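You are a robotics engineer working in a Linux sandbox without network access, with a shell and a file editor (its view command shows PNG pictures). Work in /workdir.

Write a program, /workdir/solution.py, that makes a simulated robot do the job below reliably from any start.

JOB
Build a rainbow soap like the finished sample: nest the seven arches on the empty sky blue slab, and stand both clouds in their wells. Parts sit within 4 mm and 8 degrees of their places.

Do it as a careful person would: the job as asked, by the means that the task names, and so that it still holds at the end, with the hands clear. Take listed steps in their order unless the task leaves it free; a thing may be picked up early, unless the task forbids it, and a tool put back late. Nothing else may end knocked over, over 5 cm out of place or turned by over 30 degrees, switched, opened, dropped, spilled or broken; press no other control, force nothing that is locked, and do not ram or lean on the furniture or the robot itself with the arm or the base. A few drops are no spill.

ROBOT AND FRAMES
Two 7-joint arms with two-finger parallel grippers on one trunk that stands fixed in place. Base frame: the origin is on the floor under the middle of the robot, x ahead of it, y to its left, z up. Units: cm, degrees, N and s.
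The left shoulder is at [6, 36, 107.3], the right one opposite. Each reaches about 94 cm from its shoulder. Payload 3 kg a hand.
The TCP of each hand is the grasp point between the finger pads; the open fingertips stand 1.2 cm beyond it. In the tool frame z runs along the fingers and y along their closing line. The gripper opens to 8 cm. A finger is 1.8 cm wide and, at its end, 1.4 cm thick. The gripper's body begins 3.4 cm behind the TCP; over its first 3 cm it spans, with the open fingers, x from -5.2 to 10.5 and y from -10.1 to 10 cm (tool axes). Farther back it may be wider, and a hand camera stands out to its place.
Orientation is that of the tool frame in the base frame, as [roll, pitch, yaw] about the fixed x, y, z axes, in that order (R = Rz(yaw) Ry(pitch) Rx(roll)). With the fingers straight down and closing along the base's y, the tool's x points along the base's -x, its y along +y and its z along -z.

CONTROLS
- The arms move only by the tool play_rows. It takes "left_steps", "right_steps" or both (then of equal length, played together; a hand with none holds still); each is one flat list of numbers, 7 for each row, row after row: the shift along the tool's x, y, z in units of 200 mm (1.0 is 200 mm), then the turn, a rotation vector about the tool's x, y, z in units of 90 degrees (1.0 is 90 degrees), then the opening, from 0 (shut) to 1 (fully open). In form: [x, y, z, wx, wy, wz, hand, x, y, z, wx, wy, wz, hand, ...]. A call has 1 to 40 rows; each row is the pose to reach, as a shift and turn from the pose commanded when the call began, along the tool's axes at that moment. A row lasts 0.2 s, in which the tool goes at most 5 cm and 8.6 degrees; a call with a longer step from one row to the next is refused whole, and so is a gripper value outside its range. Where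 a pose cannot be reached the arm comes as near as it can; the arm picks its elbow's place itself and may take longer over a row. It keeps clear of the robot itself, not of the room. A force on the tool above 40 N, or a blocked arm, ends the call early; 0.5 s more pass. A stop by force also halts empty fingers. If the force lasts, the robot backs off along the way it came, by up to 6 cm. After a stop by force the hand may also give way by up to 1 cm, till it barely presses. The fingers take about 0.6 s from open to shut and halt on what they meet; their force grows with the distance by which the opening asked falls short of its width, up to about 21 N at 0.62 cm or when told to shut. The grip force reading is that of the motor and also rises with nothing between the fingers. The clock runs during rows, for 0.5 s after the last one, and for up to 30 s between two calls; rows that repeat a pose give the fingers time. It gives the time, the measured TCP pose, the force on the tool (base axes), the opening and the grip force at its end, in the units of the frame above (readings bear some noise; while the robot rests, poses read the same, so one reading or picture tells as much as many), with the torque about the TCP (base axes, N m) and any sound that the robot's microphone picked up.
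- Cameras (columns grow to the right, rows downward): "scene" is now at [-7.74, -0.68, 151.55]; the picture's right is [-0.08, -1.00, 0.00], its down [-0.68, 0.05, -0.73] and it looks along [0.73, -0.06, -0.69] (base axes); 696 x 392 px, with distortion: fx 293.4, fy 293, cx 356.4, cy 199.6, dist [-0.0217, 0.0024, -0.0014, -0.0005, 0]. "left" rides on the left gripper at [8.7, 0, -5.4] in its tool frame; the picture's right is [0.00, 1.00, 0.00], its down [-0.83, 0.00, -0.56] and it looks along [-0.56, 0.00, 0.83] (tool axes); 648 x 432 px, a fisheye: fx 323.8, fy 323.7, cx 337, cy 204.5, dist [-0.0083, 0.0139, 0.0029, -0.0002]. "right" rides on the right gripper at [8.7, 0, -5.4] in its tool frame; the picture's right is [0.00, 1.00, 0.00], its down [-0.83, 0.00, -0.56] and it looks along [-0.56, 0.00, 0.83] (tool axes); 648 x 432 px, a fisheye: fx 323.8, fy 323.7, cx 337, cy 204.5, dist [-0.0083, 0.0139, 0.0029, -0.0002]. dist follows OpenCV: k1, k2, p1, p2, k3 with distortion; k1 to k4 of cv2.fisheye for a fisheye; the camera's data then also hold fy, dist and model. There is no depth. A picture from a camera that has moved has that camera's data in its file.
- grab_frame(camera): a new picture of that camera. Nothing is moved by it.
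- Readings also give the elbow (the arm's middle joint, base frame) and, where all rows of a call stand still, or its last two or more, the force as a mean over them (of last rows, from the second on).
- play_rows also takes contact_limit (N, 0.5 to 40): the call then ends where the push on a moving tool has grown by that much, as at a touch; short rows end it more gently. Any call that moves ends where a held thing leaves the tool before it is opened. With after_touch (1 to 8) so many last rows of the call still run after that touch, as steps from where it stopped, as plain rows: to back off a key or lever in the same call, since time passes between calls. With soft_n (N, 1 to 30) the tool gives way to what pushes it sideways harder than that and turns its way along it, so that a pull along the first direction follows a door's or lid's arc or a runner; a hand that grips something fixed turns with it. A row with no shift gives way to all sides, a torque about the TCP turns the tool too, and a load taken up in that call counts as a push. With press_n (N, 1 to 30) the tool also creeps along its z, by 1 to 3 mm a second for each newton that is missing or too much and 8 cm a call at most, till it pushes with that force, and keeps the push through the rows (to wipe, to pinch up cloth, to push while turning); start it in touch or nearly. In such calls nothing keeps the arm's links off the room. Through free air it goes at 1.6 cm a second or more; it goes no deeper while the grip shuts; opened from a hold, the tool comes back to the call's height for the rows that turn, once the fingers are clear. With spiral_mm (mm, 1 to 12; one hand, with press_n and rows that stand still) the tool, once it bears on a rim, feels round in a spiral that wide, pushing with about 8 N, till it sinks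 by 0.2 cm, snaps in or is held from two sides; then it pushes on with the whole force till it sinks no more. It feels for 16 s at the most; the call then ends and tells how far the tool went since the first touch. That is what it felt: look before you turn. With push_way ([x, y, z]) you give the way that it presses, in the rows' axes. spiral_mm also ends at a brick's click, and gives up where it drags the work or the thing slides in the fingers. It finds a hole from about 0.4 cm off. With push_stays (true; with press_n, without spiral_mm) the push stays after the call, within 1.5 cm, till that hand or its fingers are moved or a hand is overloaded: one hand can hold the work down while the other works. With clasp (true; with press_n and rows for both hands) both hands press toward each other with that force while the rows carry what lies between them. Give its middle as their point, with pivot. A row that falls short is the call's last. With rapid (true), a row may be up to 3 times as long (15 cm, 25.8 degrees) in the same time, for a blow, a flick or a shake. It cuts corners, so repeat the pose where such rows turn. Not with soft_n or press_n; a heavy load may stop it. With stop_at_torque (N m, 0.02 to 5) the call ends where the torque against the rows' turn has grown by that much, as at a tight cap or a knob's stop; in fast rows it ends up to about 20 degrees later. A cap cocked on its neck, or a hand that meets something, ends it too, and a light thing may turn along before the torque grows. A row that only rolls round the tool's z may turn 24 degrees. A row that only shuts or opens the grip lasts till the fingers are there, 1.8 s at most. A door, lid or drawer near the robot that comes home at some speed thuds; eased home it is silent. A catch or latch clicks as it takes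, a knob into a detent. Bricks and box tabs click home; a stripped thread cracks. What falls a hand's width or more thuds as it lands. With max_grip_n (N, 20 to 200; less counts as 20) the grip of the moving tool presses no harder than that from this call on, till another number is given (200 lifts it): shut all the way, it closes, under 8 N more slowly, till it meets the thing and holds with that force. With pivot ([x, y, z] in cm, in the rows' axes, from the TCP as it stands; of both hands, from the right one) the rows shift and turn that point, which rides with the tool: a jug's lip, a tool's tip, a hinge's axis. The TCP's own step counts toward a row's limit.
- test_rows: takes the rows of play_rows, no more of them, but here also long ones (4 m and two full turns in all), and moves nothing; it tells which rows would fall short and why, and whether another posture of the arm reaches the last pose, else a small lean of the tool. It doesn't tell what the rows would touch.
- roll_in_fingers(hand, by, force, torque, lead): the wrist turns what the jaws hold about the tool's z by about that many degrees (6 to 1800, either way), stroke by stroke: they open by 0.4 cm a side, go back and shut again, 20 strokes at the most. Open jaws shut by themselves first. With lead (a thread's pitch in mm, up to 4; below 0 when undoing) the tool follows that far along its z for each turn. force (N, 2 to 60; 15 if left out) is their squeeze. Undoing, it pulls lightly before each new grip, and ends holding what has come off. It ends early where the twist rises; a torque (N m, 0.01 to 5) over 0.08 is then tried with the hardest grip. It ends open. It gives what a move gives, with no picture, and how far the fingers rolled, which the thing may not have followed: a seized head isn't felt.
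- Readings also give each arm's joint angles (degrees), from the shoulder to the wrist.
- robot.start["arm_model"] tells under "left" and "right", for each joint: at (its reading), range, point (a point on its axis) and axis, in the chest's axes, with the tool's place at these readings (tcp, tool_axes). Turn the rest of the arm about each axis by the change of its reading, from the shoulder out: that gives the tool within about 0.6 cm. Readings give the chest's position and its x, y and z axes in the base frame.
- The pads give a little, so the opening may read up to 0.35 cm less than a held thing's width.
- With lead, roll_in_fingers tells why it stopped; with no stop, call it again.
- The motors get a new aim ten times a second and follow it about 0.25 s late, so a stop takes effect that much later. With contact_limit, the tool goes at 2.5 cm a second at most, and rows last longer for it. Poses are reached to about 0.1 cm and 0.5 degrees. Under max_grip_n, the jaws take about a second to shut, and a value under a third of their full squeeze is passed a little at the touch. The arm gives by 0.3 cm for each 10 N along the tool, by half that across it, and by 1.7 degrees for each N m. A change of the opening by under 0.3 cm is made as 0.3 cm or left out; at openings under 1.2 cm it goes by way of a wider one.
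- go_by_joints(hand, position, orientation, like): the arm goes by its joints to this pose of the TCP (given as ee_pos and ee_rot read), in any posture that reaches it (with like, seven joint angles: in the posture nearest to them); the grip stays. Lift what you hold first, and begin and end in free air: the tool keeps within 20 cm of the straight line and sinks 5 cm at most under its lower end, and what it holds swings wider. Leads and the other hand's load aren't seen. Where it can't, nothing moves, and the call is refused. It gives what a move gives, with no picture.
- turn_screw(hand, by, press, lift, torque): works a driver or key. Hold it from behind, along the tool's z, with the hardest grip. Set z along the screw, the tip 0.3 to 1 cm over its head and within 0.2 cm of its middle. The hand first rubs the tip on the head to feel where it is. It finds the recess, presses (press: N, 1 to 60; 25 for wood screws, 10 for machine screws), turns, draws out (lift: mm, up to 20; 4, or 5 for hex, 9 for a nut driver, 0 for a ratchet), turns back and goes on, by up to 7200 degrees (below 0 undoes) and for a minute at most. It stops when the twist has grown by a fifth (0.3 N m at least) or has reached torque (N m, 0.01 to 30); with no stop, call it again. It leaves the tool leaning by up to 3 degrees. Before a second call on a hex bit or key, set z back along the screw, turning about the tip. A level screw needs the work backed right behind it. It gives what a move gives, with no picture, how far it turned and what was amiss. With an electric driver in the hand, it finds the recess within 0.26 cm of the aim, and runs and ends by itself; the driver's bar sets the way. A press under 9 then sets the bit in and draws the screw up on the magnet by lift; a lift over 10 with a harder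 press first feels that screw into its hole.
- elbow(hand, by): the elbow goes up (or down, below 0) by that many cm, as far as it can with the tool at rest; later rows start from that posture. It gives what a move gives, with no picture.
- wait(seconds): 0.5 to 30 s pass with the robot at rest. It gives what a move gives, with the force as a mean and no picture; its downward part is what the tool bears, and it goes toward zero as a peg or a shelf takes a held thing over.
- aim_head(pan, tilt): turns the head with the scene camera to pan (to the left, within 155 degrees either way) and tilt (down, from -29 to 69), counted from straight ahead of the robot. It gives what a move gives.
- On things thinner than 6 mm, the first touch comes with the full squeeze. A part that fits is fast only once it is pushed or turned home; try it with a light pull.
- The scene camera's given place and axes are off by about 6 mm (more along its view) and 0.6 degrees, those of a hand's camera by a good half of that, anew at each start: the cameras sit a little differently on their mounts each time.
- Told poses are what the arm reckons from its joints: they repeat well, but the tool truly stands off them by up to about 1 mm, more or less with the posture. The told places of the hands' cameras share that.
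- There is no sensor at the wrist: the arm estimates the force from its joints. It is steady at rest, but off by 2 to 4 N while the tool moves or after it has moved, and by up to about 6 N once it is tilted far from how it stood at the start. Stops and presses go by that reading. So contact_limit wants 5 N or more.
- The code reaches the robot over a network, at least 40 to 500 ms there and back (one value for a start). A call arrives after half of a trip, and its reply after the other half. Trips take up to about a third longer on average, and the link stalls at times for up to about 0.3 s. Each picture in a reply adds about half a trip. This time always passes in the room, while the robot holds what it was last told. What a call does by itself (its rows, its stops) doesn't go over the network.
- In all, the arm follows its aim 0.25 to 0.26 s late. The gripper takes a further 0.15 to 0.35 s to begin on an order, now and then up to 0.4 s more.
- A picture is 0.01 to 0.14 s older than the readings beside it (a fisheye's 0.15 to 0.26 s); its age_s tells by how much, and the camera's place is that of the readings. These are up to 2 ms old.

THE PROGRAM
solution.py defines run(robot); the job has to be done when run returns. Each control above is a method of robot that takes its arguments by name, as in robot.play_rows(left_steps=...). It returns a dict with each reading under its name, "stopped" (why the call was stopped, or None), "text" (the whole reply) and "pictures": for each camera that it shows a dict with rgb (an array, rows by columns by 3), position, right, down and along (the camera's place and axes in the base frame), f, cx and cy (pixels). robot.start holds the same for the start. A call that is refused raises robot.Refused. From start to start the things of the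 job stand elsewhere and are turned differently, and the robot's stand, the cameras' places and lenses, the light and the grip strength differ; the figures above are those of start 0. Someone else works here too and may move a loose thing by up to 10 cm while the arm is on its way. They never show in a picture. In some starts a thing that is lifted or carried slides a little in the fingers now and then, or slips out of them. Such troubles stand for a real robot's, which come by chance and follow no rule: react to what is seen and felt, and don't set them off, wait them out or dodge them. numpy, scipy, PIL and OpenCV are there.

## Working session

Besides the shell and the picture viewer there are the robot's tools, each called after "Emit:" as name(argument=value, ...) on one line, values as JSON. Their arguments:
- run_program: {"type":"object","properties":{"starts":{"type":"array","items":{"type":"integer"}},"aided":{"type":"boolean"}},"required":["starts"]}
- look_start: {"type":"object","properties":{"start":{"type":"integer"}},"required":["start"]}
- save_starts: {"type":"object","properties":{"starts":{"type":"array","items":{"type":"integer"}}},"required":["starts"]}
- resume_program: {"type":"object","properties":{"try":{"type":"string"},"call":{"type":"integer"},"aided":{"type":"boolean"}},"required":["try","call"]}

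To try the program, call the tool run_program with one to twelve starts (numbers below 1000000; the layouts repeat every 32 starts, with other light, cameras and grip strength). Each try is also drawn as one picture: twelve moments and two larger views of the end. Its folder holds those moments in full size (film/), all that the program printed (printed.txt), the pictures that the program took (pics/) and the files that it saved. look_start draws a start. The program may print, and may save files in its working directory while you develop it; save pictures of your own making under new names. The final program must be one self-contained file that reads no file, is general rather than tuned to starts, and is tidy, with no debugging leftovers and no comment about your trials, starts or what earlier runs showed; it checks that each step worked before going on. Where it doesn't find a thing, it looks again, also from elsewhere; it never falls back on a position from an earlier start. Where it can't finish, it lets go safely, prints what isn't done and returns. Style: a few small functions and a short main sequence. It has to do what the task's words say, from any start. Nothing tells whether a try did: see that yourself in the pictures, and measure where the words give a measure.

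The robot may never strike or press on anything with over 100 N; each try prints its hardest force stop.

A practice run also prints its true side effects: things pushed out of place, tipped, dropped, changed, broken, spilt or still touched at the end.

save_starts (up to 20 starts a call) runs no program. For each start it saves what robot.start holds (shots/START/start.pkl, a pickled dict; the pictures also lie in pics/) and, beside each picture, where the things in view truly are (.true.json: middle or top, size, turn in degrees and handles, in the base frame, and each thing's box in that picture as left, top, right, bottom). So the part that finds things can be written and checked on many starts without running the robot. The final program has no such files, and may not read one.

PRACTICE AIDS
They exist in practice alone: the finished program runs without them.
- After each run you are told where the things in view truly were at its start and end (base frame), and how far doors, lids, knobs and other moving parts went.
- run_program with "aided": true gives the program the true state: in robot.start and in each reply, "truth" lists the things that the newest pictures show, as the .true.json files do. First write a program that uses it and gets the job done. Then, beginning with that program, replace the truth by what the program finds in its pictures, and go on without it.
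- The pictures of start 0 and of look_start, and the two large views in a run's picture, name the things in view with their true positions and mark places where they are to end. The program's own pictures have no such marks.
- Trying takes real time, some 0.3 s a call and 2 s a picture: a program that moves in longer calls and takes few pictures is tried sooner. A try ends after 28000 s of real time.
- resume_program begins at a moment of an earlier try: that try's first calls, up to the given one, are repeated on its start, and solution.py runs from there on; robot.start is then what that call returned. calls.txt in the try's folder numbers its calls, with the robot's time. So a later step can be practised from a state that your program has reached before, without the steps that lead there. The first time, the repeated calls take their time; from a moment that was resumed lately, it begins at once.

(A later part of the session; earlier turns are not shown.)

View /workdir/runs/055_start256/film.png

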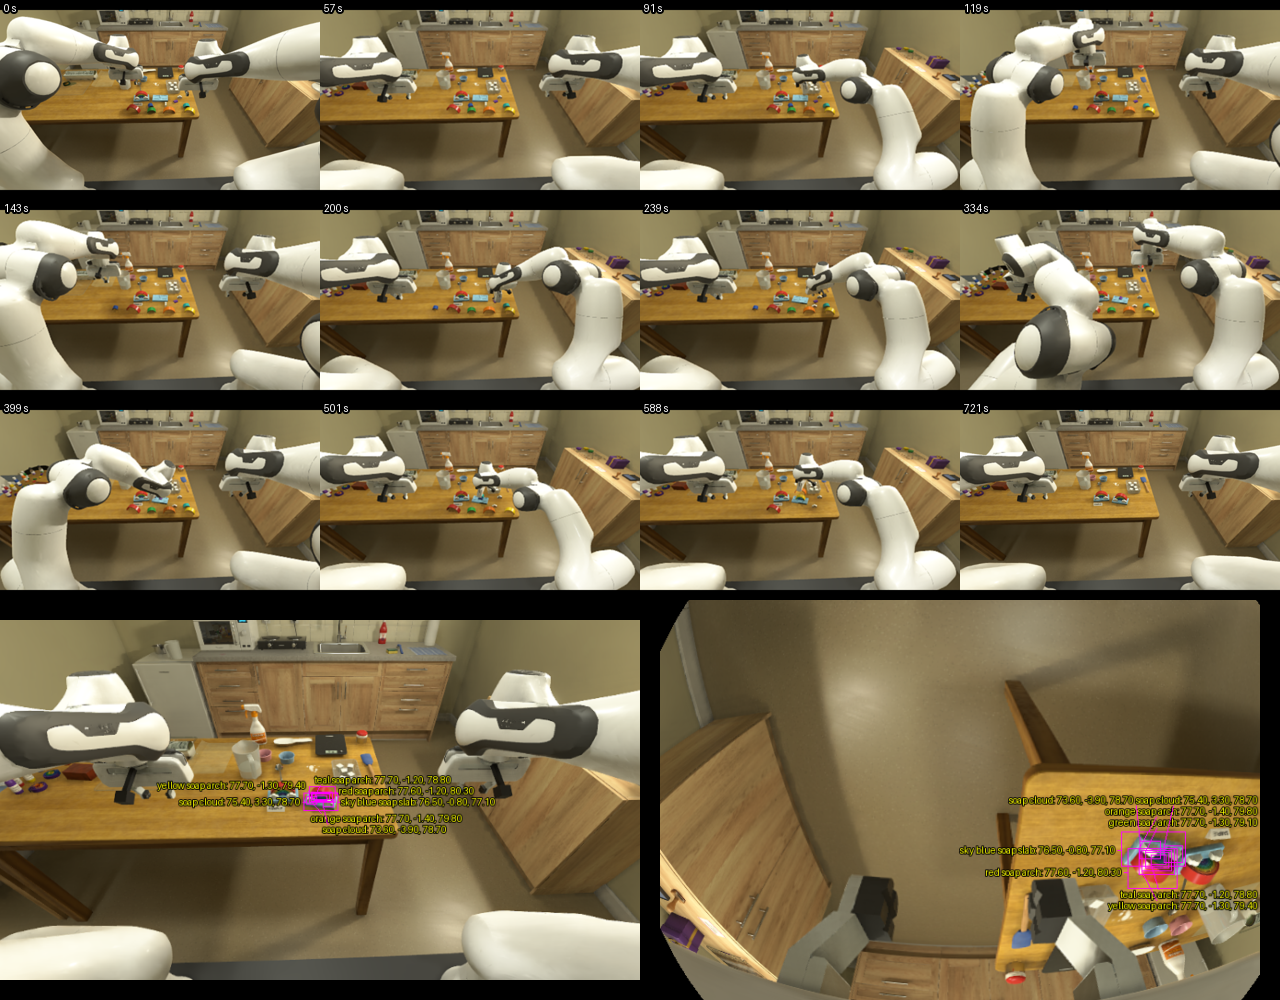

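```bash
cd /workdir && sed -n 1,50p solution.py && sed -n 176,240p solution.py && sed -n 286,376p solution.py
```

```text
"""Build the rainbow soap: nest seven arches on the empty slab, then stand two clouds in its wells.

Things are found by colour in the hand cameras and measured by fitting their outlines.
Lengths are in cm and angles in degrees. A pose is a 4 x 4 matrix. A thing's own frame has
its origin in the middle of its foot, x along its length, y along its depth and z up.
"""
from collections import namedtuple
from contextlib import suppress
from functools import lru_cache
from itertools import islice, product

import cv2
import numpy as np
from numpy.linalg import inv, norm
from scipy.ndimage import gaussian_filter, maximum_filter
from scipy.spatial.transform import Rotation

# The soap.
RADII = dict(purple=1.40, blue=2.06, teal=2.72, green=3.38, yellow=4.04, orange=4.70, red=5.36)
WALL, DEPTH = 0.6, 3.4                          # of every arch
CLOUD_LENGTH, CLOUD_DEPTH = 4.0, 1.4
CLOUD_ROLLS = (-147, -90, 90, 147)              # a fallen cloud may stand on two lobes or on one end
SLAB_LENGTH, SLAB_DEPTH, RIM, FLOOR = 13.18, 7.16, 1.69, 1.39
RECESS = (0.0, 1.19, 5.42, 1.74)                # middle and half size on the slab's top
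WELLS = ((-3.7, -2.17, 2.04, 0.74), (3.7, -2.17, 2.04, 0.74))

# Ranges of hue and saturation, once the table top is balanced to WOOD.
WOOD = np.array([1.0, 0.76, 0.35])
COLOURS = dict(red=(-15, 14, 0.3, 1), orange=(14, 31, 0.4, 1), yellow=(45, 70, 0.45, 1),
               green=(85, 145, 0.25, 1), teal=(148, 183, 0.35, 1), blue=(210, 245, 0.3, 1),
               purple=(248, 325, 0.2, 1), sky=(70, 212, 0, 0.6), white=(-30, 150, 0, 0.47),
               dusk=(212, 380, 0, 0.45), wooden=(28, 50, 0.5, 0.85), wood=(32, 44, 0.55, 0.85))
IN_SHADE = dict(sky="white", blue="dusk", purple="dusk")

# The robot.
TIP = 1.2                                       # fingertips beyond the TCP
OPEN = 8.0
SPARE, LET_GO = 1.2, 0.8                        # opening beyond a part's width, to take it and to leave it
HOOK = 7.0                                      # opening at which both fingertips fit into the recess
TOUCH = 15                                      # N
BITE = 0.6                                      # how far the fingertips reach over an arch's wall
PAD = (0.966, 0.913, -0.52, 0.88)               # half width, thickness, top and tip of a finger pad
LEANS = (0, -8, 8, -15, 15, -22, 22, -30, 30, -38, 38)
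STEEP_LEANS = (42, 62, 90, 118, 152)
ARM_LENGTH, WRIST_BACK, WRIST_ASIDE, WRIST_ROLL = 71.9, 20.7, 8.8, 158
ATTEMPTS, MISSES = 30, 4                        # fresh beginnings; failed grips in a row before a part is dragged
X, Y, Z = np.eye(3)


# ---------------------------------------------------------------- poses


def arch_shape(radius):
    return prism(np.vstack([arc(0, 0, radius, 0, 180), arc(0, 0, radius - WALL, 180, 0)]), DEPTH)


def cloud_shape():
    lobes = [arc(1.15, 1.1, 0.85, 0, 90), arc(0, 1.55, 1.1, 22, 158), arc(-1.15, 1.1, 0.85, 90, 180)]
    shape = prism(np.vstack([[(-CLOUD_LENGTH / 2, 0), (CLOUD_LENGTH / 2, 0)], *lobes]), CLOUD_DEPTH)
    shape.points = np.vstack([shape.points, shape.middle])      # so that two clouds in one place overlap
    return shape


def slab_shape():
    solid = block(SLAB_LENGTH, SLAB_DEPTH, RIM)
    holes = np.array([[(x - a, y - b, FLOOR), (x + a, y + b, RIM + 9)] for x, y, a, b in (RECESS, *WELLS)])
    walls = []
    for (x0, y0, _), (x1, y1, _) in holes:
        for z, inward in ((RIM, -Z), (FLOOR, Z)):
            walls += [dark_border((x0, y, z), (x1, y, z), inward, normal) for y, normal in ((y0, Y), (y1, -Y))]
            walls += [dark_border((x, y0, z), (x, y1, z), inward, normal) for x, normal in ((x0, X), (x1, -X))]
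    walls = np.vstack(walls)
    walls = walls[np.abs(walls[:, 0, 0]) > 1.2]           # the core breaks the walls in the middle
    points = solid.points - np.outer(box_distance(solid.points, holes) < 0, (RIM - FLOOR) * Z)
    edges = np.vstack([solid.edges, walls])
    return Shape(lambda p: np.maximum(solid.distance(p), -box_distance(p, holes)), points, edges)


@lru_cache
def soap_shape(*parts):
    """The slab with these parts in their seats."""
    shape = slab_shape()
    for part in [part for part in parts if part.radius][-1:]:
        shape = shape.joined(prism(arc(0, 0, part.radius, 0, 180), DEPTH), part.seat)
    for part in [part for part in parts if not part.radius]:
        shape = shape.joined(part.shape, part.seat)
    return shape


@lru_cache
def hand_shape(opening, with_camera=True):
    """Fingers, body, side box and camera in the tool frame."""
    y = opening / 2
    finger = np.array([[(-0.9, y, -0.7), (0.9, y + 1.4, TIP)], [(-1, y + 0.8, -1.4), (1, y + 2.0, -0.6)],
                       [(-1.1, y + 0.8, -3.4), (1.1, y + 2.7, -1.3)]])
    boxes = np.vstack([finger, np.sort(finger * (1, -1, 1), axis=1),
                       [[(-2.1, -10.3, -5), (2.1, 10.3, -3.4)], [(-2.9, -10.3, -12), (2.9, 10.3, -5)],
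                        [(-5.3, -2, -9), (-2, 2, -4.4)], [(7.2, -1.8, -9), (10.8, 1.8, -4.8)]]])
    boxes = boxes if with_camera else boxes[:-1]
    return Shape(lambda p: box_distance(p, boxes), np.array([corner for box in boxes for corner in product(*box.T)]))


def pads_shape(opening):
    """The borders of the black finger pads, as the hand's own camera sees them."""
    (x, thick, top, tip), edges = PAD, []
    for side in (-1, 1):
        near, far = side * (opening / 2 + 0.2), side * (opening / 2 + thick)
        edges += [dark_border((x, near, tip), (x, far, tip), -Z, X, 0.08),
                  dark_border((-x, near, top), (-x, far, top), X, -Z, 0.08),
                  dark_border((x, far, tip), (x, far, top), -side * Y, X, 0.15),
                  dark_border((x, far, top), (-x, far, top), -side * Y, -Z, 0.15)]
    edges = np.vstack(edges)
    return Shape(lambda p: np.ones(p.shape[:-1]), edges[:, 0], edges)


Grip = namedtuple("Grip", "pose width tilt cost")


class Part(Thing):
    """An arch (with its radius) or a cloud, its seat on the slab and the ways to hold it."""

    def __init__(self, colour, hole):
        self.radius, self.hole, self.seat = RADII.get(colour), hole, frame((*hole[:2], FLOOR))
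        self.placed, self.tries, self.misses = False, 0, 0
        if self.radius:
            super().__init__(colour + " arch", colour, arch_shape(self.radius))
        else:
            super().__init__("cloud", colour, cloud_shape())
        self.foot = self.shape.points[:, :2].max(0)
        self.on_face = frame(self.foot[1] * Z + self.shape.middle[2] * Y, 90 * X)
        rolls = () if self.radius else CLOUD_ROLLS
        self.stances = [facing @ self.on_face for facing in FACINGS]
        self.stances += [self.rolled(roll)[0] for roll in (0, *(rolls or [180]))]
        legs = (-1, 1) if 2 * self.foot[0] + SPARE > OPEN else (0,)
        faces, ends = ([hold(lean) for lean in LEANS] for hold in (self.by_faces, self.by_ends))
        self.seating_grips = faces if self.radius else ends
        self.grips = faces + (ends[:1] if self.radius else ends) * (legs == (0,))
        self.grips += [self.by_ends(side * lean, leg) for side, lean, leg in product((-1, 1), STEEP_LEANS, legs)]
        for side in () if self.radius else (-1, 1):
            self.grips += [self.by_flanks(roll, side) for roll in rolls] + [self.by_height(side)]
            self.grips += [ends[0]._replace(pose=frame(0.6 * side * Y) @ ends[0].pose, cost=1)]     # beside a wall

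    def rolled(self, roll):
        """The pose and the size of the part when it stands on its edge, rolled by this angle."""
        turn = frame(turn=roll * Y)
        points = apply(turn, self.shape.points)
        low, high = points.min(0), points.max(0)
        return frame((-(low[0] + high[0]) / 2, 0, -low[2])) @ turn, high - low

    def by_faces(self, lean):
        pose = pointing_down((0, 0, 0), 0, lean) @ frame(-((self.radius or 1.8) - BITE + TIP) * Z)
        return Grip(pose, 2 * self.foot[1], frame(), abs(lean) / 40)

    def by_ends(self, lean, leg=0):
        """A grip on both ends, or on one leg of a large arch. With a steep lean it rights a fallen part."""
        side = np.sign(lean) if abs(lean) > 40 else 0
        height = 0.35 if abs(lean) > 90 or (self.radius and not side) else 0.85     # where it is widest
        middle = (leg * (self.foot[0] - WALL / 2), -side * max(0.2, self.foot[1] - 1), height)
        edge = side * self.foot[1] * Y
        tilt = frame(edge, -12 * side * X) @ frame(-edge) if abs(lean) < 90 else frame()
        return Grip(pointing_down(middle, 90, lean) @ frame(-1.1 * Z), WALL + 0.3 if leg else 2 * self.foot[0],
                    tilt, abs(lean) / 40 + bool(self.radius))

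    def by_flanks(self, roll, side):
        """A grip on a cloud that has rolled over. It is let go leaning, and sinks onto its face."""
        (stance, size), edge = self.rolled(roll), -self.foot[1] * Y
        pose = inv(stance) @ pointing_down((0, 0, size[2] / 2), 90 * side, -30 * side)
        return Grip(pose, size[0], inv(stance) @ frame(edge, -30 * X) @ frame(-edge) @ stance, 1)

    def by_height(self, side):
        """A grip from foot to top, on a cloud that lies on its face."""
        pose = frame(self.shape.middle, 90 * Y) @ frame(-0.85 * Z) @ self.by_ends(90 * side).pose
        return Grip(pose, 2 * self.shape.middle[2], frame(), 2)

    def sits(self, slab):
        """Whether the part stands in its seat, either way round. At first an arch must be right down in it."""
        highest = 0.12 if self.radius and self.tries < 3 else 0.25
        errors = [offset(slab.pose @ self.seat @ facing, self.pose) for facing in FACINGS if self.pose is not None]
        return any(error[2] < highest and norm(error[:2]) < 0.35 and norm(error[3:]) < 6 for error in errors)

    def way_in(self, shoulder):
        """Poses on the slab by which the part goes in: one corner first, which finds the walls by touch."""
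        corner = np.sign(shoulder[:2] - self.seat[:2, 3])
        corner[1] = corner[1] if self.radius else -1
        snug = corner * (np.abs(self.hole[2:] - self.foot) < 0.2)
        pivot, tilt = np.r_[corner * self.foot, 0], np.degrees(np.arctan(0.2 / self.foot)) * snug

        def pose(x, y, z, tilted):
            turn = frame(turn=tilted[0] * tilt[0] * Y) @ frame(turn=-tilted[1] * tilt[1] * X)
            return self.seat @ frame(pivot + np.r_[snug * (x, y), z]) @ turn @ frame(-pivot)

        along = [pose(0.18, -0.18, 0.05, (1, 1)), pose(0.12, -0.18, 0.05, (0, 1))] if snug[0] else []
        return [pose(-0.18, -0.18, 0.8, (1, 1)), pose(-0.18, -0.18, 0.05, (1, 1)), *along,
                pose(0.12, 0.18, 0.05, (0, 1)), pose(0.12, 0.12, 0.05, (0, 0)), pose(0.12, 0.12, -0.02, (0, 0))]


# ---------------------------------------------------------------- seeing

CELL = 0.4
GRID = np.stack(np.meshgrid(np.arange(35, 115, CELL), np.arange(-60, 60, CELL), 0, indexing="ij"), -1)[:, :, 0]
# How freely a fit may shift and turn a thing.
LEVEL, STANDING, LOOSE = (2, 2, 0, 0, 0, 30), (2, 2, 1, 0, 0, 30), (2, 2, 1, 15, 15, 30)
# How far each round of a fit looks for edges.
FINE, WIDE, COARSE = (0.4, 0.2, 0.1, 0), (0.8, 0.4, 0.2, 0.1, 0), (1.2, 0.8, 0.4, 0.2, 0.1, 0)
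GOOD, SURE = 0.42, 0.8                          # shares of edges that agree in a true fit, and in no false one
```

```bash
cd /workdir && sed -n 590,765p solution.py && sed -n 1120,1398p solution.py
```

```text
# ---------------------------------------------------------------- moving

class Trouble(Exception):
    """A step did not work out."""


class Arm:
    def __init__(self, robot, side):
        self.robot, self.side, self.sign = robot, side, 1 if side == "left" else -1
        self.shoulder = np.add(robot.start["chest position"], (6, 36 * self.sign, 0))
        self.load = self.held = self.hold = None    # the part in the fingers, its pose in the tool frame, its grip
        self.read(robot.start)
        self.aim, self.opening, self.balance = self.pose, OPEN, np.ones(3)
        self.rest = pointing_down(self.shoulder + (38, 4 * self.sign, 2), 0)
        picture = robot.start["pictures"][side]
        axes = Rotation.from_matrix(np.transpose([picture[key] for key in ("right", "down", "along")]))
        self.mount = inv(self.pose) @ frame(picture["position"], axes.as_rotvec(degrees=True))
        self.first_view = View(self, picture)

    def read(self, reply):
        turn = Rotation.from_euler("xyz", reply[self.side + "_ee_rot"], degrees=True)
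        self.pose = frame(reply[self.side + "_ee_pos"], turn.as_rotvec(degrees=True))
        self.width, self.twist = reply[self.side + "_gripper_width"], reply[self.side + "_joint angles"][2]
        if self.load:
            self.load.pose = self.pose @ self.held

    def look(self):
        return View(self, self.robot.grab_frame(camera=self.side)["pictures"][self.side])

    def heading(self, pose):
        """The tool's yaw, counted on from the middle of the wrist's range, and that middle."""
        middle = direction(self.shoulder, pose[:3, 3])[1] - 45 * self.sign
        return middle + (np.degrees(np.arctan2(-pose[0, 1], pose[1, 1])) - middle + 180) % 360 - 180, middle

    def slack(self, pose):
        """By how much the pose lies within reach."""
        wrist = pose[:3, 3] - WRIST_BACK * pose[:3, 2] - self.shoulder
        along = wrist @ pose[:3, 2]
        stretch = np.hypot(along, np.sqrt(wrist @ wrist - along ** 2) - WRIST_ASIDE)
        return min(ARM_LENGTH - stretch, (WRIST_ROLL - abs(np.subtract(*self.heading(pose)))) / 5)

    def line(self, start, end, step):
        """Poses along a straight line, turning the way that keeps the wrist within its range."""
        first, last = self.heading(start)[0], self.heading(end)[0]
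        lean = frame(turn=-first * Z) @ start
        tilt = offset(lean, frame(turn=-last * Z) @ end)[3:]
        count = int(max(norm(end[:3, 3] - start[:3, 3]) / step, (abs(last - first) + norm(tilt)) / 8)) + 1
        for share in np.arange(1, count + 1) / count:
            pose = frame(turn=(first + share * (last - first)) * Z) @ lean @ frame(turn=share * tilt)
            pose[:3, 3] = start[:3, 3] + share * (end[:3, 3] - start[:3, 3])
            yield pose

    def play(self, poses, **options):
        """Play one row for each pose. Tells whether the tool got to the last one."""
        rows = [np.r_[offset(self.aim, pose) / (20, 20, 20, 90, 90, 90), self.opening / OPEN] for pose in poses]
        reply = self.robot.play_rows(**{self.side + "_steps": np.ravel(rows).tolist()}, max_grip_n=20, **options)
        self.read(reply)
        error = offset(poses[-1], self.pose)
        arrived = not reply["stopped"] and norm(error[:3]) < 0.6 and norm(error[3:]) < 3
        self.aim = poses[-1] if arrived else self.pose
        if self.load and ("left the tool" in str(reply["stopped"]) or self.width < self.hold.width - 0.6):
            part, self.load = self.load, None
            part.lose()
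            raise Trouble(f"the {part.name} slipped out of the fingers")
        return arrived

    def move(self, *waypoints, step=3, **options):
        poses = [pose for ends in zip((self.aim, *waypoints), waypoints) for pose in self.line(*ends, step)]
        poses += poses[-1:] * 2
        return all(self.play(poses[first:first + 20], **options) for first in range(0, len(poses), 20))

    def settle(self):
        """In free air: raise the elbow if it has sunk, and take up the aim anew if a stop has changed it."""
        if abs(self.twist) > 25:
            self.read(self.robot.elbow(hand=self.side, by=40))
        error = offset(self.aim, self.pose)
        if norm(error[:3]) > 0.17 or norm(error[3:]) > 0.5:
            self.aim = self.pose

    def ease(self, *waypoints, step=0.5):
        """Move slowly, and stop at a touch."""
        if not self.move(*waypoints, step=step, contact_limit=TOUCH):
            raise Trouble(f"the {self.side} hand was stopped on its way")

    def grip(self, opening):
        self.opening = min(opening, OPEN)
        self.play([self.aim] * 2)

    def let_go(self):
        """Open a little, and draw the fingers back."""
        self.load = None
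        self.grip(self.hold.width + LET_GO)
        self.ease(self.aim @ DRAWN_BACK)


# ---------------------------------------------------------------- the table and what is on it

SURVEYS = ((64, -18, 2, -15), (70, -17, -7, -8), (60, -2, -3, -12))     # from the shoulder; lean
CLUTTER_HEIGHT = 4.8                            # taken for anything on the table that is not soap


class Bench:
    def __init__(self, robot):
        self.arms = [Arm(robot, side) for side in ("right", "left")]
        self.parts = [Part(colour, RECESS) for colour in RADII] + [Part("white", well) for well in WELLS]
        self.slab = Thing("slab", "sky", slab_shape())
        self.sample = Thing("sample", "sky", soap_shape(*self.parts))
        self.table = self.clutter = self.room = self.headroom = None
        self.leeway = 0                         # taken off the safety margins while a seat cannot be reached else

    def things(self):
        return [self.sample, self.slab, *(part for part in self.parts[::-1] if not part.placed)]

    def others(self, *these):
        return [thing for thing in self.things() if thing.pose is not None and thing not in these]

    def loose(self, *these):
        return self.others(self.sample, self.slab, *these)

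    def missing(self):
        return [thing for thing in self.things() if thing.pose is None]

    def placed(self):
        return [part for part in self.parts if part.placed]

    def mark(self, part, placed):
        part.placed = placed
        self.slab.shape = soap_shape(*self.placed())

    def set_table(self, height):
        """Take a better height for the table, and move what is on it along."""
        for thing in self.others():
            thing.pose = raised(thing.pose, height - (self.table if thing in self.parts else thing.pose[2, 3]))
        self.table = height

    def free_arms(self, spot):
        """The arms with empty fingers, the one nearest to the spot last."""
        return sorted((arm for arm in self.arms if not arm.load), key=lambda arm: -norm(arm.shoulder - spot))

    def room_at(self, points):
        """How far these points all lie from clutter and from the table's edge."""
        cells = np.clip((points[:, :2] - GRID[0, 0, :2]) / CELL + 0.5, 0, np.subtract(self.room.shape, 1)).astype(int)
        return self.room[cells[:, 0], cells[:, 1]].min()

    def above(self, arm, tool):
        """The tool pose, raised if need be so that hand and load pass over the finished soap."""
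        lowest = apply(tool, hand_shape(OPEN).points)[:, 2].min()
        if arm.load:
            lowest = min(lowest, apply(tool @ arm.held, arm.load.shape.points)[:, 2].min())
        return raised(tool, max(0, self.table + FLOOR + RADII["red"] + 1 - lowest)) if self.table else tool

    def park(self, arm):
        if norm(offset(arm.aim, arm.rest)[:3]) > 1:
            arm.move(self.above(arm, arm.aim), arm.rest)
            arm.settle()

    def travel(self, arm, goal):
        """Go over to above the goal, once the other arm is out of the way; if need be, by way of the rest."""
        self.park(self.arms[1 - self.arms.index(arm)])
        for _ in range(2):
            if arm.move(self.above(arm, arm.aim), self.above(arm, goal)):
                return arm.settle()
            self.park(arm)
        raise Trouble(f"the {arm.side} hand did not get there")

    def look_around(self, arm, middle):
        """Three views of a spot, from near by."""
        way, yaw = direction(arm.shoulder, middle)
        spot = middle - way * max(2, norm((middle - arm.shoulder)[:2]) - 77)
        views = []
        for turn in (-75, 0, 75):
            self.travel(arm, pointing_down((*spot[:2], self.table + 13), yaw + turn))
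            views.append(arm.look())
        return views




# ---------------------------------------------------------------- handling

def approach(bench, arm, thing, grasp):
    """Measure the thing from above and again from just over it. Gives the pose from which to go down on it."""
    bench.travel(arm, thing.pose @ grasp)
    view = arm.look()
    locate(bench, thing, view)
    check_neighbours(bench, view, thing)
    if risk(bench, arm, thing.pose @ grasp, arm.opening, bench.others(thing), 0.3, -0.05) == np.inf:
        raise Trouble(f"the {thing.name} needs another grip")
    clearance = thing.points()[:, 2].max() + 1.2 - apply(thing.pose @ grasp, TIP * Z)[2]
    arm.ease(bench.above(arm, thing.pose @ grasp), raised(thing.pose @ grasp, clearance))
    locate(bench, thing, arm.look(), 0.28)
    return raised(thing.pose @ grasp, clearance - 0.8)


def take(bench, part, route):
    """Pick the part up."""
    arm, grip = route.arm, route.grip
    part.pose, part.tries, part.misses = part.pose @ route.start_facing, part.tries + 1, part.misses + 1
    arm.grip(grip.width + SPARE)
    over = approach(bench, arm, part, grip.pose)
    arm.ease(over, part.pose @ grip.pose)
    arm.grip(0)
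    if abs(arm.width - grip.width + 0.1) > 0.4:
        arm.grip(grip.width + SPARE)
        raise Trouble(f"the fingers missed the {part.name}")
    off = offset(grip.pose, inv(part.pose) @ arm.pose) * (1, 0, 1, 0, 1, 0)     # the pads square the rest up
    arm.load, arm.held, arm.hold, part.misses = part, inv(grip.pose @ frame(off[:3], off[3:])), grip, 0


def check_load(bench, arm, view):
    """Measure how far the part has slid in the fingers. A long slide must show clearly."""
    part, axes = arm.load, arm.pose[:3, :3]
    freedom = (0.5, 0.05, 0.5, 0.5, 0 if part.radius else 3, 0.5)
    quality, pose = best_of(fit(part, [view], bench.others(part), freedom, reaches, axes) for reaches in (FINE, COARSE))
    slid = (pose - part.pose)[:3, 3] @ axes * (1, 0, 1)
    if quality > np.interp(norm(slid), (0, 1), (GOOD, SURE)):
        arm.held = frame(slid) @ arm.held
        part.pose = arm.pose @ arm.held


def seat(bench, arm, facing):
    """Set the held part into its seat, let go and see that it sits."""
    part, slab = arm.load, bench.slab

    def tool(pose):
        return slab.pose @ pose @ facing @ inv(arm.held)

    def look():
        view = arm.look()
        check_load(bench, arm, view)
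        locate(bench, slab, view)
        return view

    bench.travel(arm, tool(part.seat))
    check_neighbours(bench, look(), part, slab)
    arm.ease(bench.above(arm, tool(part.seat)), tool(part.seat @ frame((0, 0 if part.radius else -0.3, 2.2))))
    look()
    path = [tool(pose) for pose in part.way_in(apply(inv(slab.pose), arm.shoulder))]
    arm.ease(path[0])
    arm.ease(*(pose for pose in path[1:] for _ in range(3)), step=0.3)
    arm.let_go()
    view = arm.look()
    locate(bench, slab, view, 0.28)
    if not seen_in_seat(bench, part, [view]):
        review(bench)


def seen_in_seat(bench, part, views):
    """Measure a part that was put into its seat, and tell whether it sits well."""
    place, freedom = bench.slab.pose @ part.seat, (0.5, 0.5, 0.3, 2, 0 if part.radius else 2, 2)
    bench.mark(part, False)
    quality, pose = best_of(fit(part.at(place), views, bench.others(part), freedom, reaches, place[:3, :3])
                            for reaches in (FINE[1:], FINE, WIDE))
    bench.mark(part, True)
    part.pose = pose if quality > GOOD else None
    return part.sits(bench.slab)


def review(bench):
    """Look the soap over from three sides. The outermost arch can only sit well if those within it do."""
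    placed, slab = bench.placed(), bench.slab
    if not placed:
        return
    views = bench.look_around(bench.free_arms(slab.middle())[-1], slab.middle())
    quality, slab.pose = best_of(fit(slab, views, bench.others(slab), LEVEL, reaches) for reaches in (WIDE, COARSE))
    if quality < GOOD:
        slab.lose()
        raise Trouble("the slab is not where it was")
    for part in placed[:len(RADII)][-1:] + placed[len(RADII):]:
        if not seen_in_seat(bench, part, views):
            bench.mark(part, False)
            part.lost_at = apply(slab.pose @ part.seat, part.shape.middle)
            raise Trouble(f"the {part.name} does not sit in its seat")


def set_down(bench, arm, goal):
    """Lower the held part to a goal on the table, or till it touches just short of that, and let go."""
    bench.travel(arm, goal @ arm.hold.tilt @ inv(arm.held))
    check_load(bench, arm, arm.look())
    tool = goal @ arm.hold.tilt @ inv(arm.held)
    arm.ease(bench.above(arm, tool), raised(tool, 3))
    arm.move(*landing(tool), step=0.5, contact_limit=TOUCH)
    arm.load.pose = goal
    arm.let_go()


def put_aside(bench):
    """Empty the fingers, if they hold a part, onto a free spot."""
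    for arm in [arm for arm in bench.arms if arm.load]:
        part, holding = arm.load, [Route(0, arm, arm.hold, None, None)]
        goals = (spot @ rest for spot in free_spots(bench, part) for rest in (frame(), part.on_face))
        goal = next((goal @ route.goal_facing for goal in goals for route in routes(bench, part, holding, goal)), None)
        if goal is None:
            raise Trouble(f"there is no free spot for the {part.name}")
        set_down(bench, arm, goal)


def shift(bench, part, avoid=()):
    """Move the part to a free spot. Tells whether there was a way to do that."""
    for goal, route in shifts(bench, part, avoid):
        take(bench, part, route)
        set_down(bench, route.arm, goal @ route.goal_facing)
        return True
    return False


def shift_neighbour(bench, part, hands, avoid=()):
    """Shift another part that is in the way of one of these hands. Tells whether there was a way to do that."""
    in_the_way = {hand: [other for other in bench.loose(part) if hand.gap([other]) < 0.5] for hand in hands}
    hands = sorted(in_the_way, key=lambda hand: len(in_the_way[hand]))
    return any(shift(bench, other, [hand, *avoid]) for hand in hands[:3] for other in in_the_way[hand])


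def slide(bench, thing, way, strokes):
    """Slide a thing over the table with the fingertips."""
    stroke = safest_stroke(bench, thing, way, strokes, bench.others(thing))
    if not stroke:
        raise Trouble(f"the fingers cannot get at the {thing.name}")
    arm, tool = stroke.arm, stroke.tool
    arm.grip(stroke.opening)
    over = approach(bench, arm, thing, tool)
    arm.ease(over, *landing(thing.pose @ tool))
    start, play = thing.pose, stroke.play * way / norm(way)
    thing.lose()
    arm.ease(frame(way + play) @ arm.aim, step=0.4)
    arm.ease(frame(-0.4 * play) @ arm.aim, raised(arm.aim, 4))
    view, stops = arm.look(), [thing.at(frame(share * way) @ start) for share in (1, 0.75, 0.5, 0.25, 0)]
    quality, pose = best_of(fit(stop, [view], bench.others()) for stop in stops)
    if quality < convincing(thing):
        raise Trouble(f"the {thing.name} is not where it was slid to")
    thing.pose = pose


def make_way(bench, part, avoid=()):
    """Shift the part. If it is hemmed in, shift a neighbour, or else drag it clear."""
    hands = [hand_at(part.pose @ route.start_facing @ route.grip.pose, route.grip.width + SPARE)
             for route in holds(bench, part.pose, part.grips, bench.others(*bench.parts))]
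    if part.misses >= MISSES or not (shift(bench, part, avoid) or shift_neighbour(bench, part, hands, avoid)):
        part.misses = 0
        slide(bench, part, plan_drag(bench, part, avoid), presses(part))


def pull_slab(bench, pull, swept, hands):
    """Clear the way, hook the fingertips into the recess and draw the empty slab nearer."""
    for _ in range(15):
        in_the_way = [part for part in bench.loose() if part.gap(swept) < (1 if part.tries else 2.2)]
        if not in_the_way and safest_stroke(bench, bench.slab, pull, hooks(bench.slab, pull), bench.others(bench.slab)):
            return slide(bench, bench.slab, pull, hooks(bench.slab, pull))
        nearest_to_hand = min(bench.loose(), key=lambda part: min(hand.gap([part]) for hand in hands))
        make_way(bench, in_the_way[-1] if in_the_way else nearest_to_hand, [*swept, *hands])
    raise Trouble("the slab's way cannot be cleared")


def bring_within_reach(bench):
    """Pull the empty slab until the hands can get at all its seats, as far as that can be done."""
    for _ in range(3):
        plan = not bench.placed() and not within_reach(bench, bench.slab.pose, 1) and plan_pull(bench)
        if not plan:
            return
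        pull_slab(bench, *plan)


def free_seat(bench, part):
    """Make sure that a hand can get at the part's seat, by shifting other parts or else with smaller margins."""
    for leeway in np.arange(0, 0.55, 0.1):
        bench.leeway = leeway
        hands = list(hands_at_seat(bench, part, bench.slab.pose, bench.others(*bench.parts)))
        for _ in bench.parts:
            if any(hands_at_seat(bench, part, bench.slab.pose, bench.others(part))):
                return
            if not shift_neighbour(bench, part, hands):
                break
    raise Trouble(f"no hand can get at the seat of the {part.name}")


def add(bench, part):
    """Bring one part to its seat, by way of a free spot if need be."""
    if part.pose is None:
        raise Trouble(f"the {part.name} was not found")
    for _ in range(8):
        free_seat(bench, part)
        ways = routes_to_seat(bench, part, part.pose)
        if ways and part.misses < MISSES:
            route = choose(part, ways)
            take(bench, part, route)
            return seat(bench, route.arm, route.goal_facing)
        make_way(bench, part)
    raise Trouble(f"there is no way to bring the {part.name} to its seat")


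def uncover(bench, part):
    """Shift the part that stands nearest to where a lost one was last, as it may hide it."""
    place = Thing("place", None, block(10, 10, 3), frame((*part.lost_at[:2], bench.table)))
    near = [other for other in bench.loose() if place.gap([other]) < 0]
    if near:
        make_way(bench, min(near, key=lambda other: norm(other.middle() - part.lost_at)), [place])


def clear_slab(bench):
    """Take off the slab whatever has fallen on it, unless it is the next part and fell into its seat."""
    def on_slab(part):
        return part.pose is not None and bench.slab.covers(part.points() * (1, 1, 0) + bench.table * Z).any()

    waiting = [part for part in bench.parts if not part.placed]
    for part in waiting[::-1]:
        if part.pose is None and part.lost_at is not None:
            uncover(bench, part)
            raise Trouble(f"the {part.name} was not found")
        if part is waiting[0] and part.sits(bench.slab):
            bench.mark(part, True)
        elif on_slab(part):
            make_way(bench, part, [bench.slab])
            if on_slab(part):
                raise Trouble(f"the {part.name} still lies on the slab")


def build(bench):
    """Take stock, add whatever is still lacking, and look the result over."""
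    bench.leeway = 0
    survey(bench)
    put_aside(bench)
    clear_slab(bench)
    review(bench)
    bring_within_reach(bench)
    for part in bench.parts:
        if not part.placed:
            add(bench, part)
    review(bench)


def leave(bench):
    """Put down what is still held, clear the hands and tell what is not done."""
    with suppress(Exception):
        put_aside(bench)
    for arm in bench.arms:
        with suppress(Exception):
            if arm.load:
                height = arm.load.points()[:, 2].min() - bench.table
                arm.move(raised(arm.aim, -height), step=0.5, contact_limit=TOUCH)
                arm.let_go()
            bench.park(arm)
    for part in bench.parts:
        if not part.placed:
            print(f"Not done: the {part.name} is not in its place.")


def run(robot):
    bench = Bench(robot)
    for _ in range(ATTEMPTS):
        try:
            build(bench)
            break
        except Exception as trouble:
            print(f"Trouble: {trouble}.")
    leave(bench)
```

```bash
cd /workdir && python3 - <<'E'
import cv2,numpy as np
fs=[291,295,298,324,326,328]
ims=[cv2.resize(cv2.imread(f'runs/055_start256/pics/{n}_right.png')[20:340,130:530],None,fx=1.25,fy=1.25,interpolation=cv2.INTER_CUBIC) for n in fs]
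for im,n in zip(ims,fs): cv2.putText(im,str(n),(5,20),0,.6,(255,255,255),2)
cv2.imwrite('v/a.png',np.vstack([np.hstack(ims[:3]),np.hstack(ims[3:])]))
E
```

```text
(no output)
```

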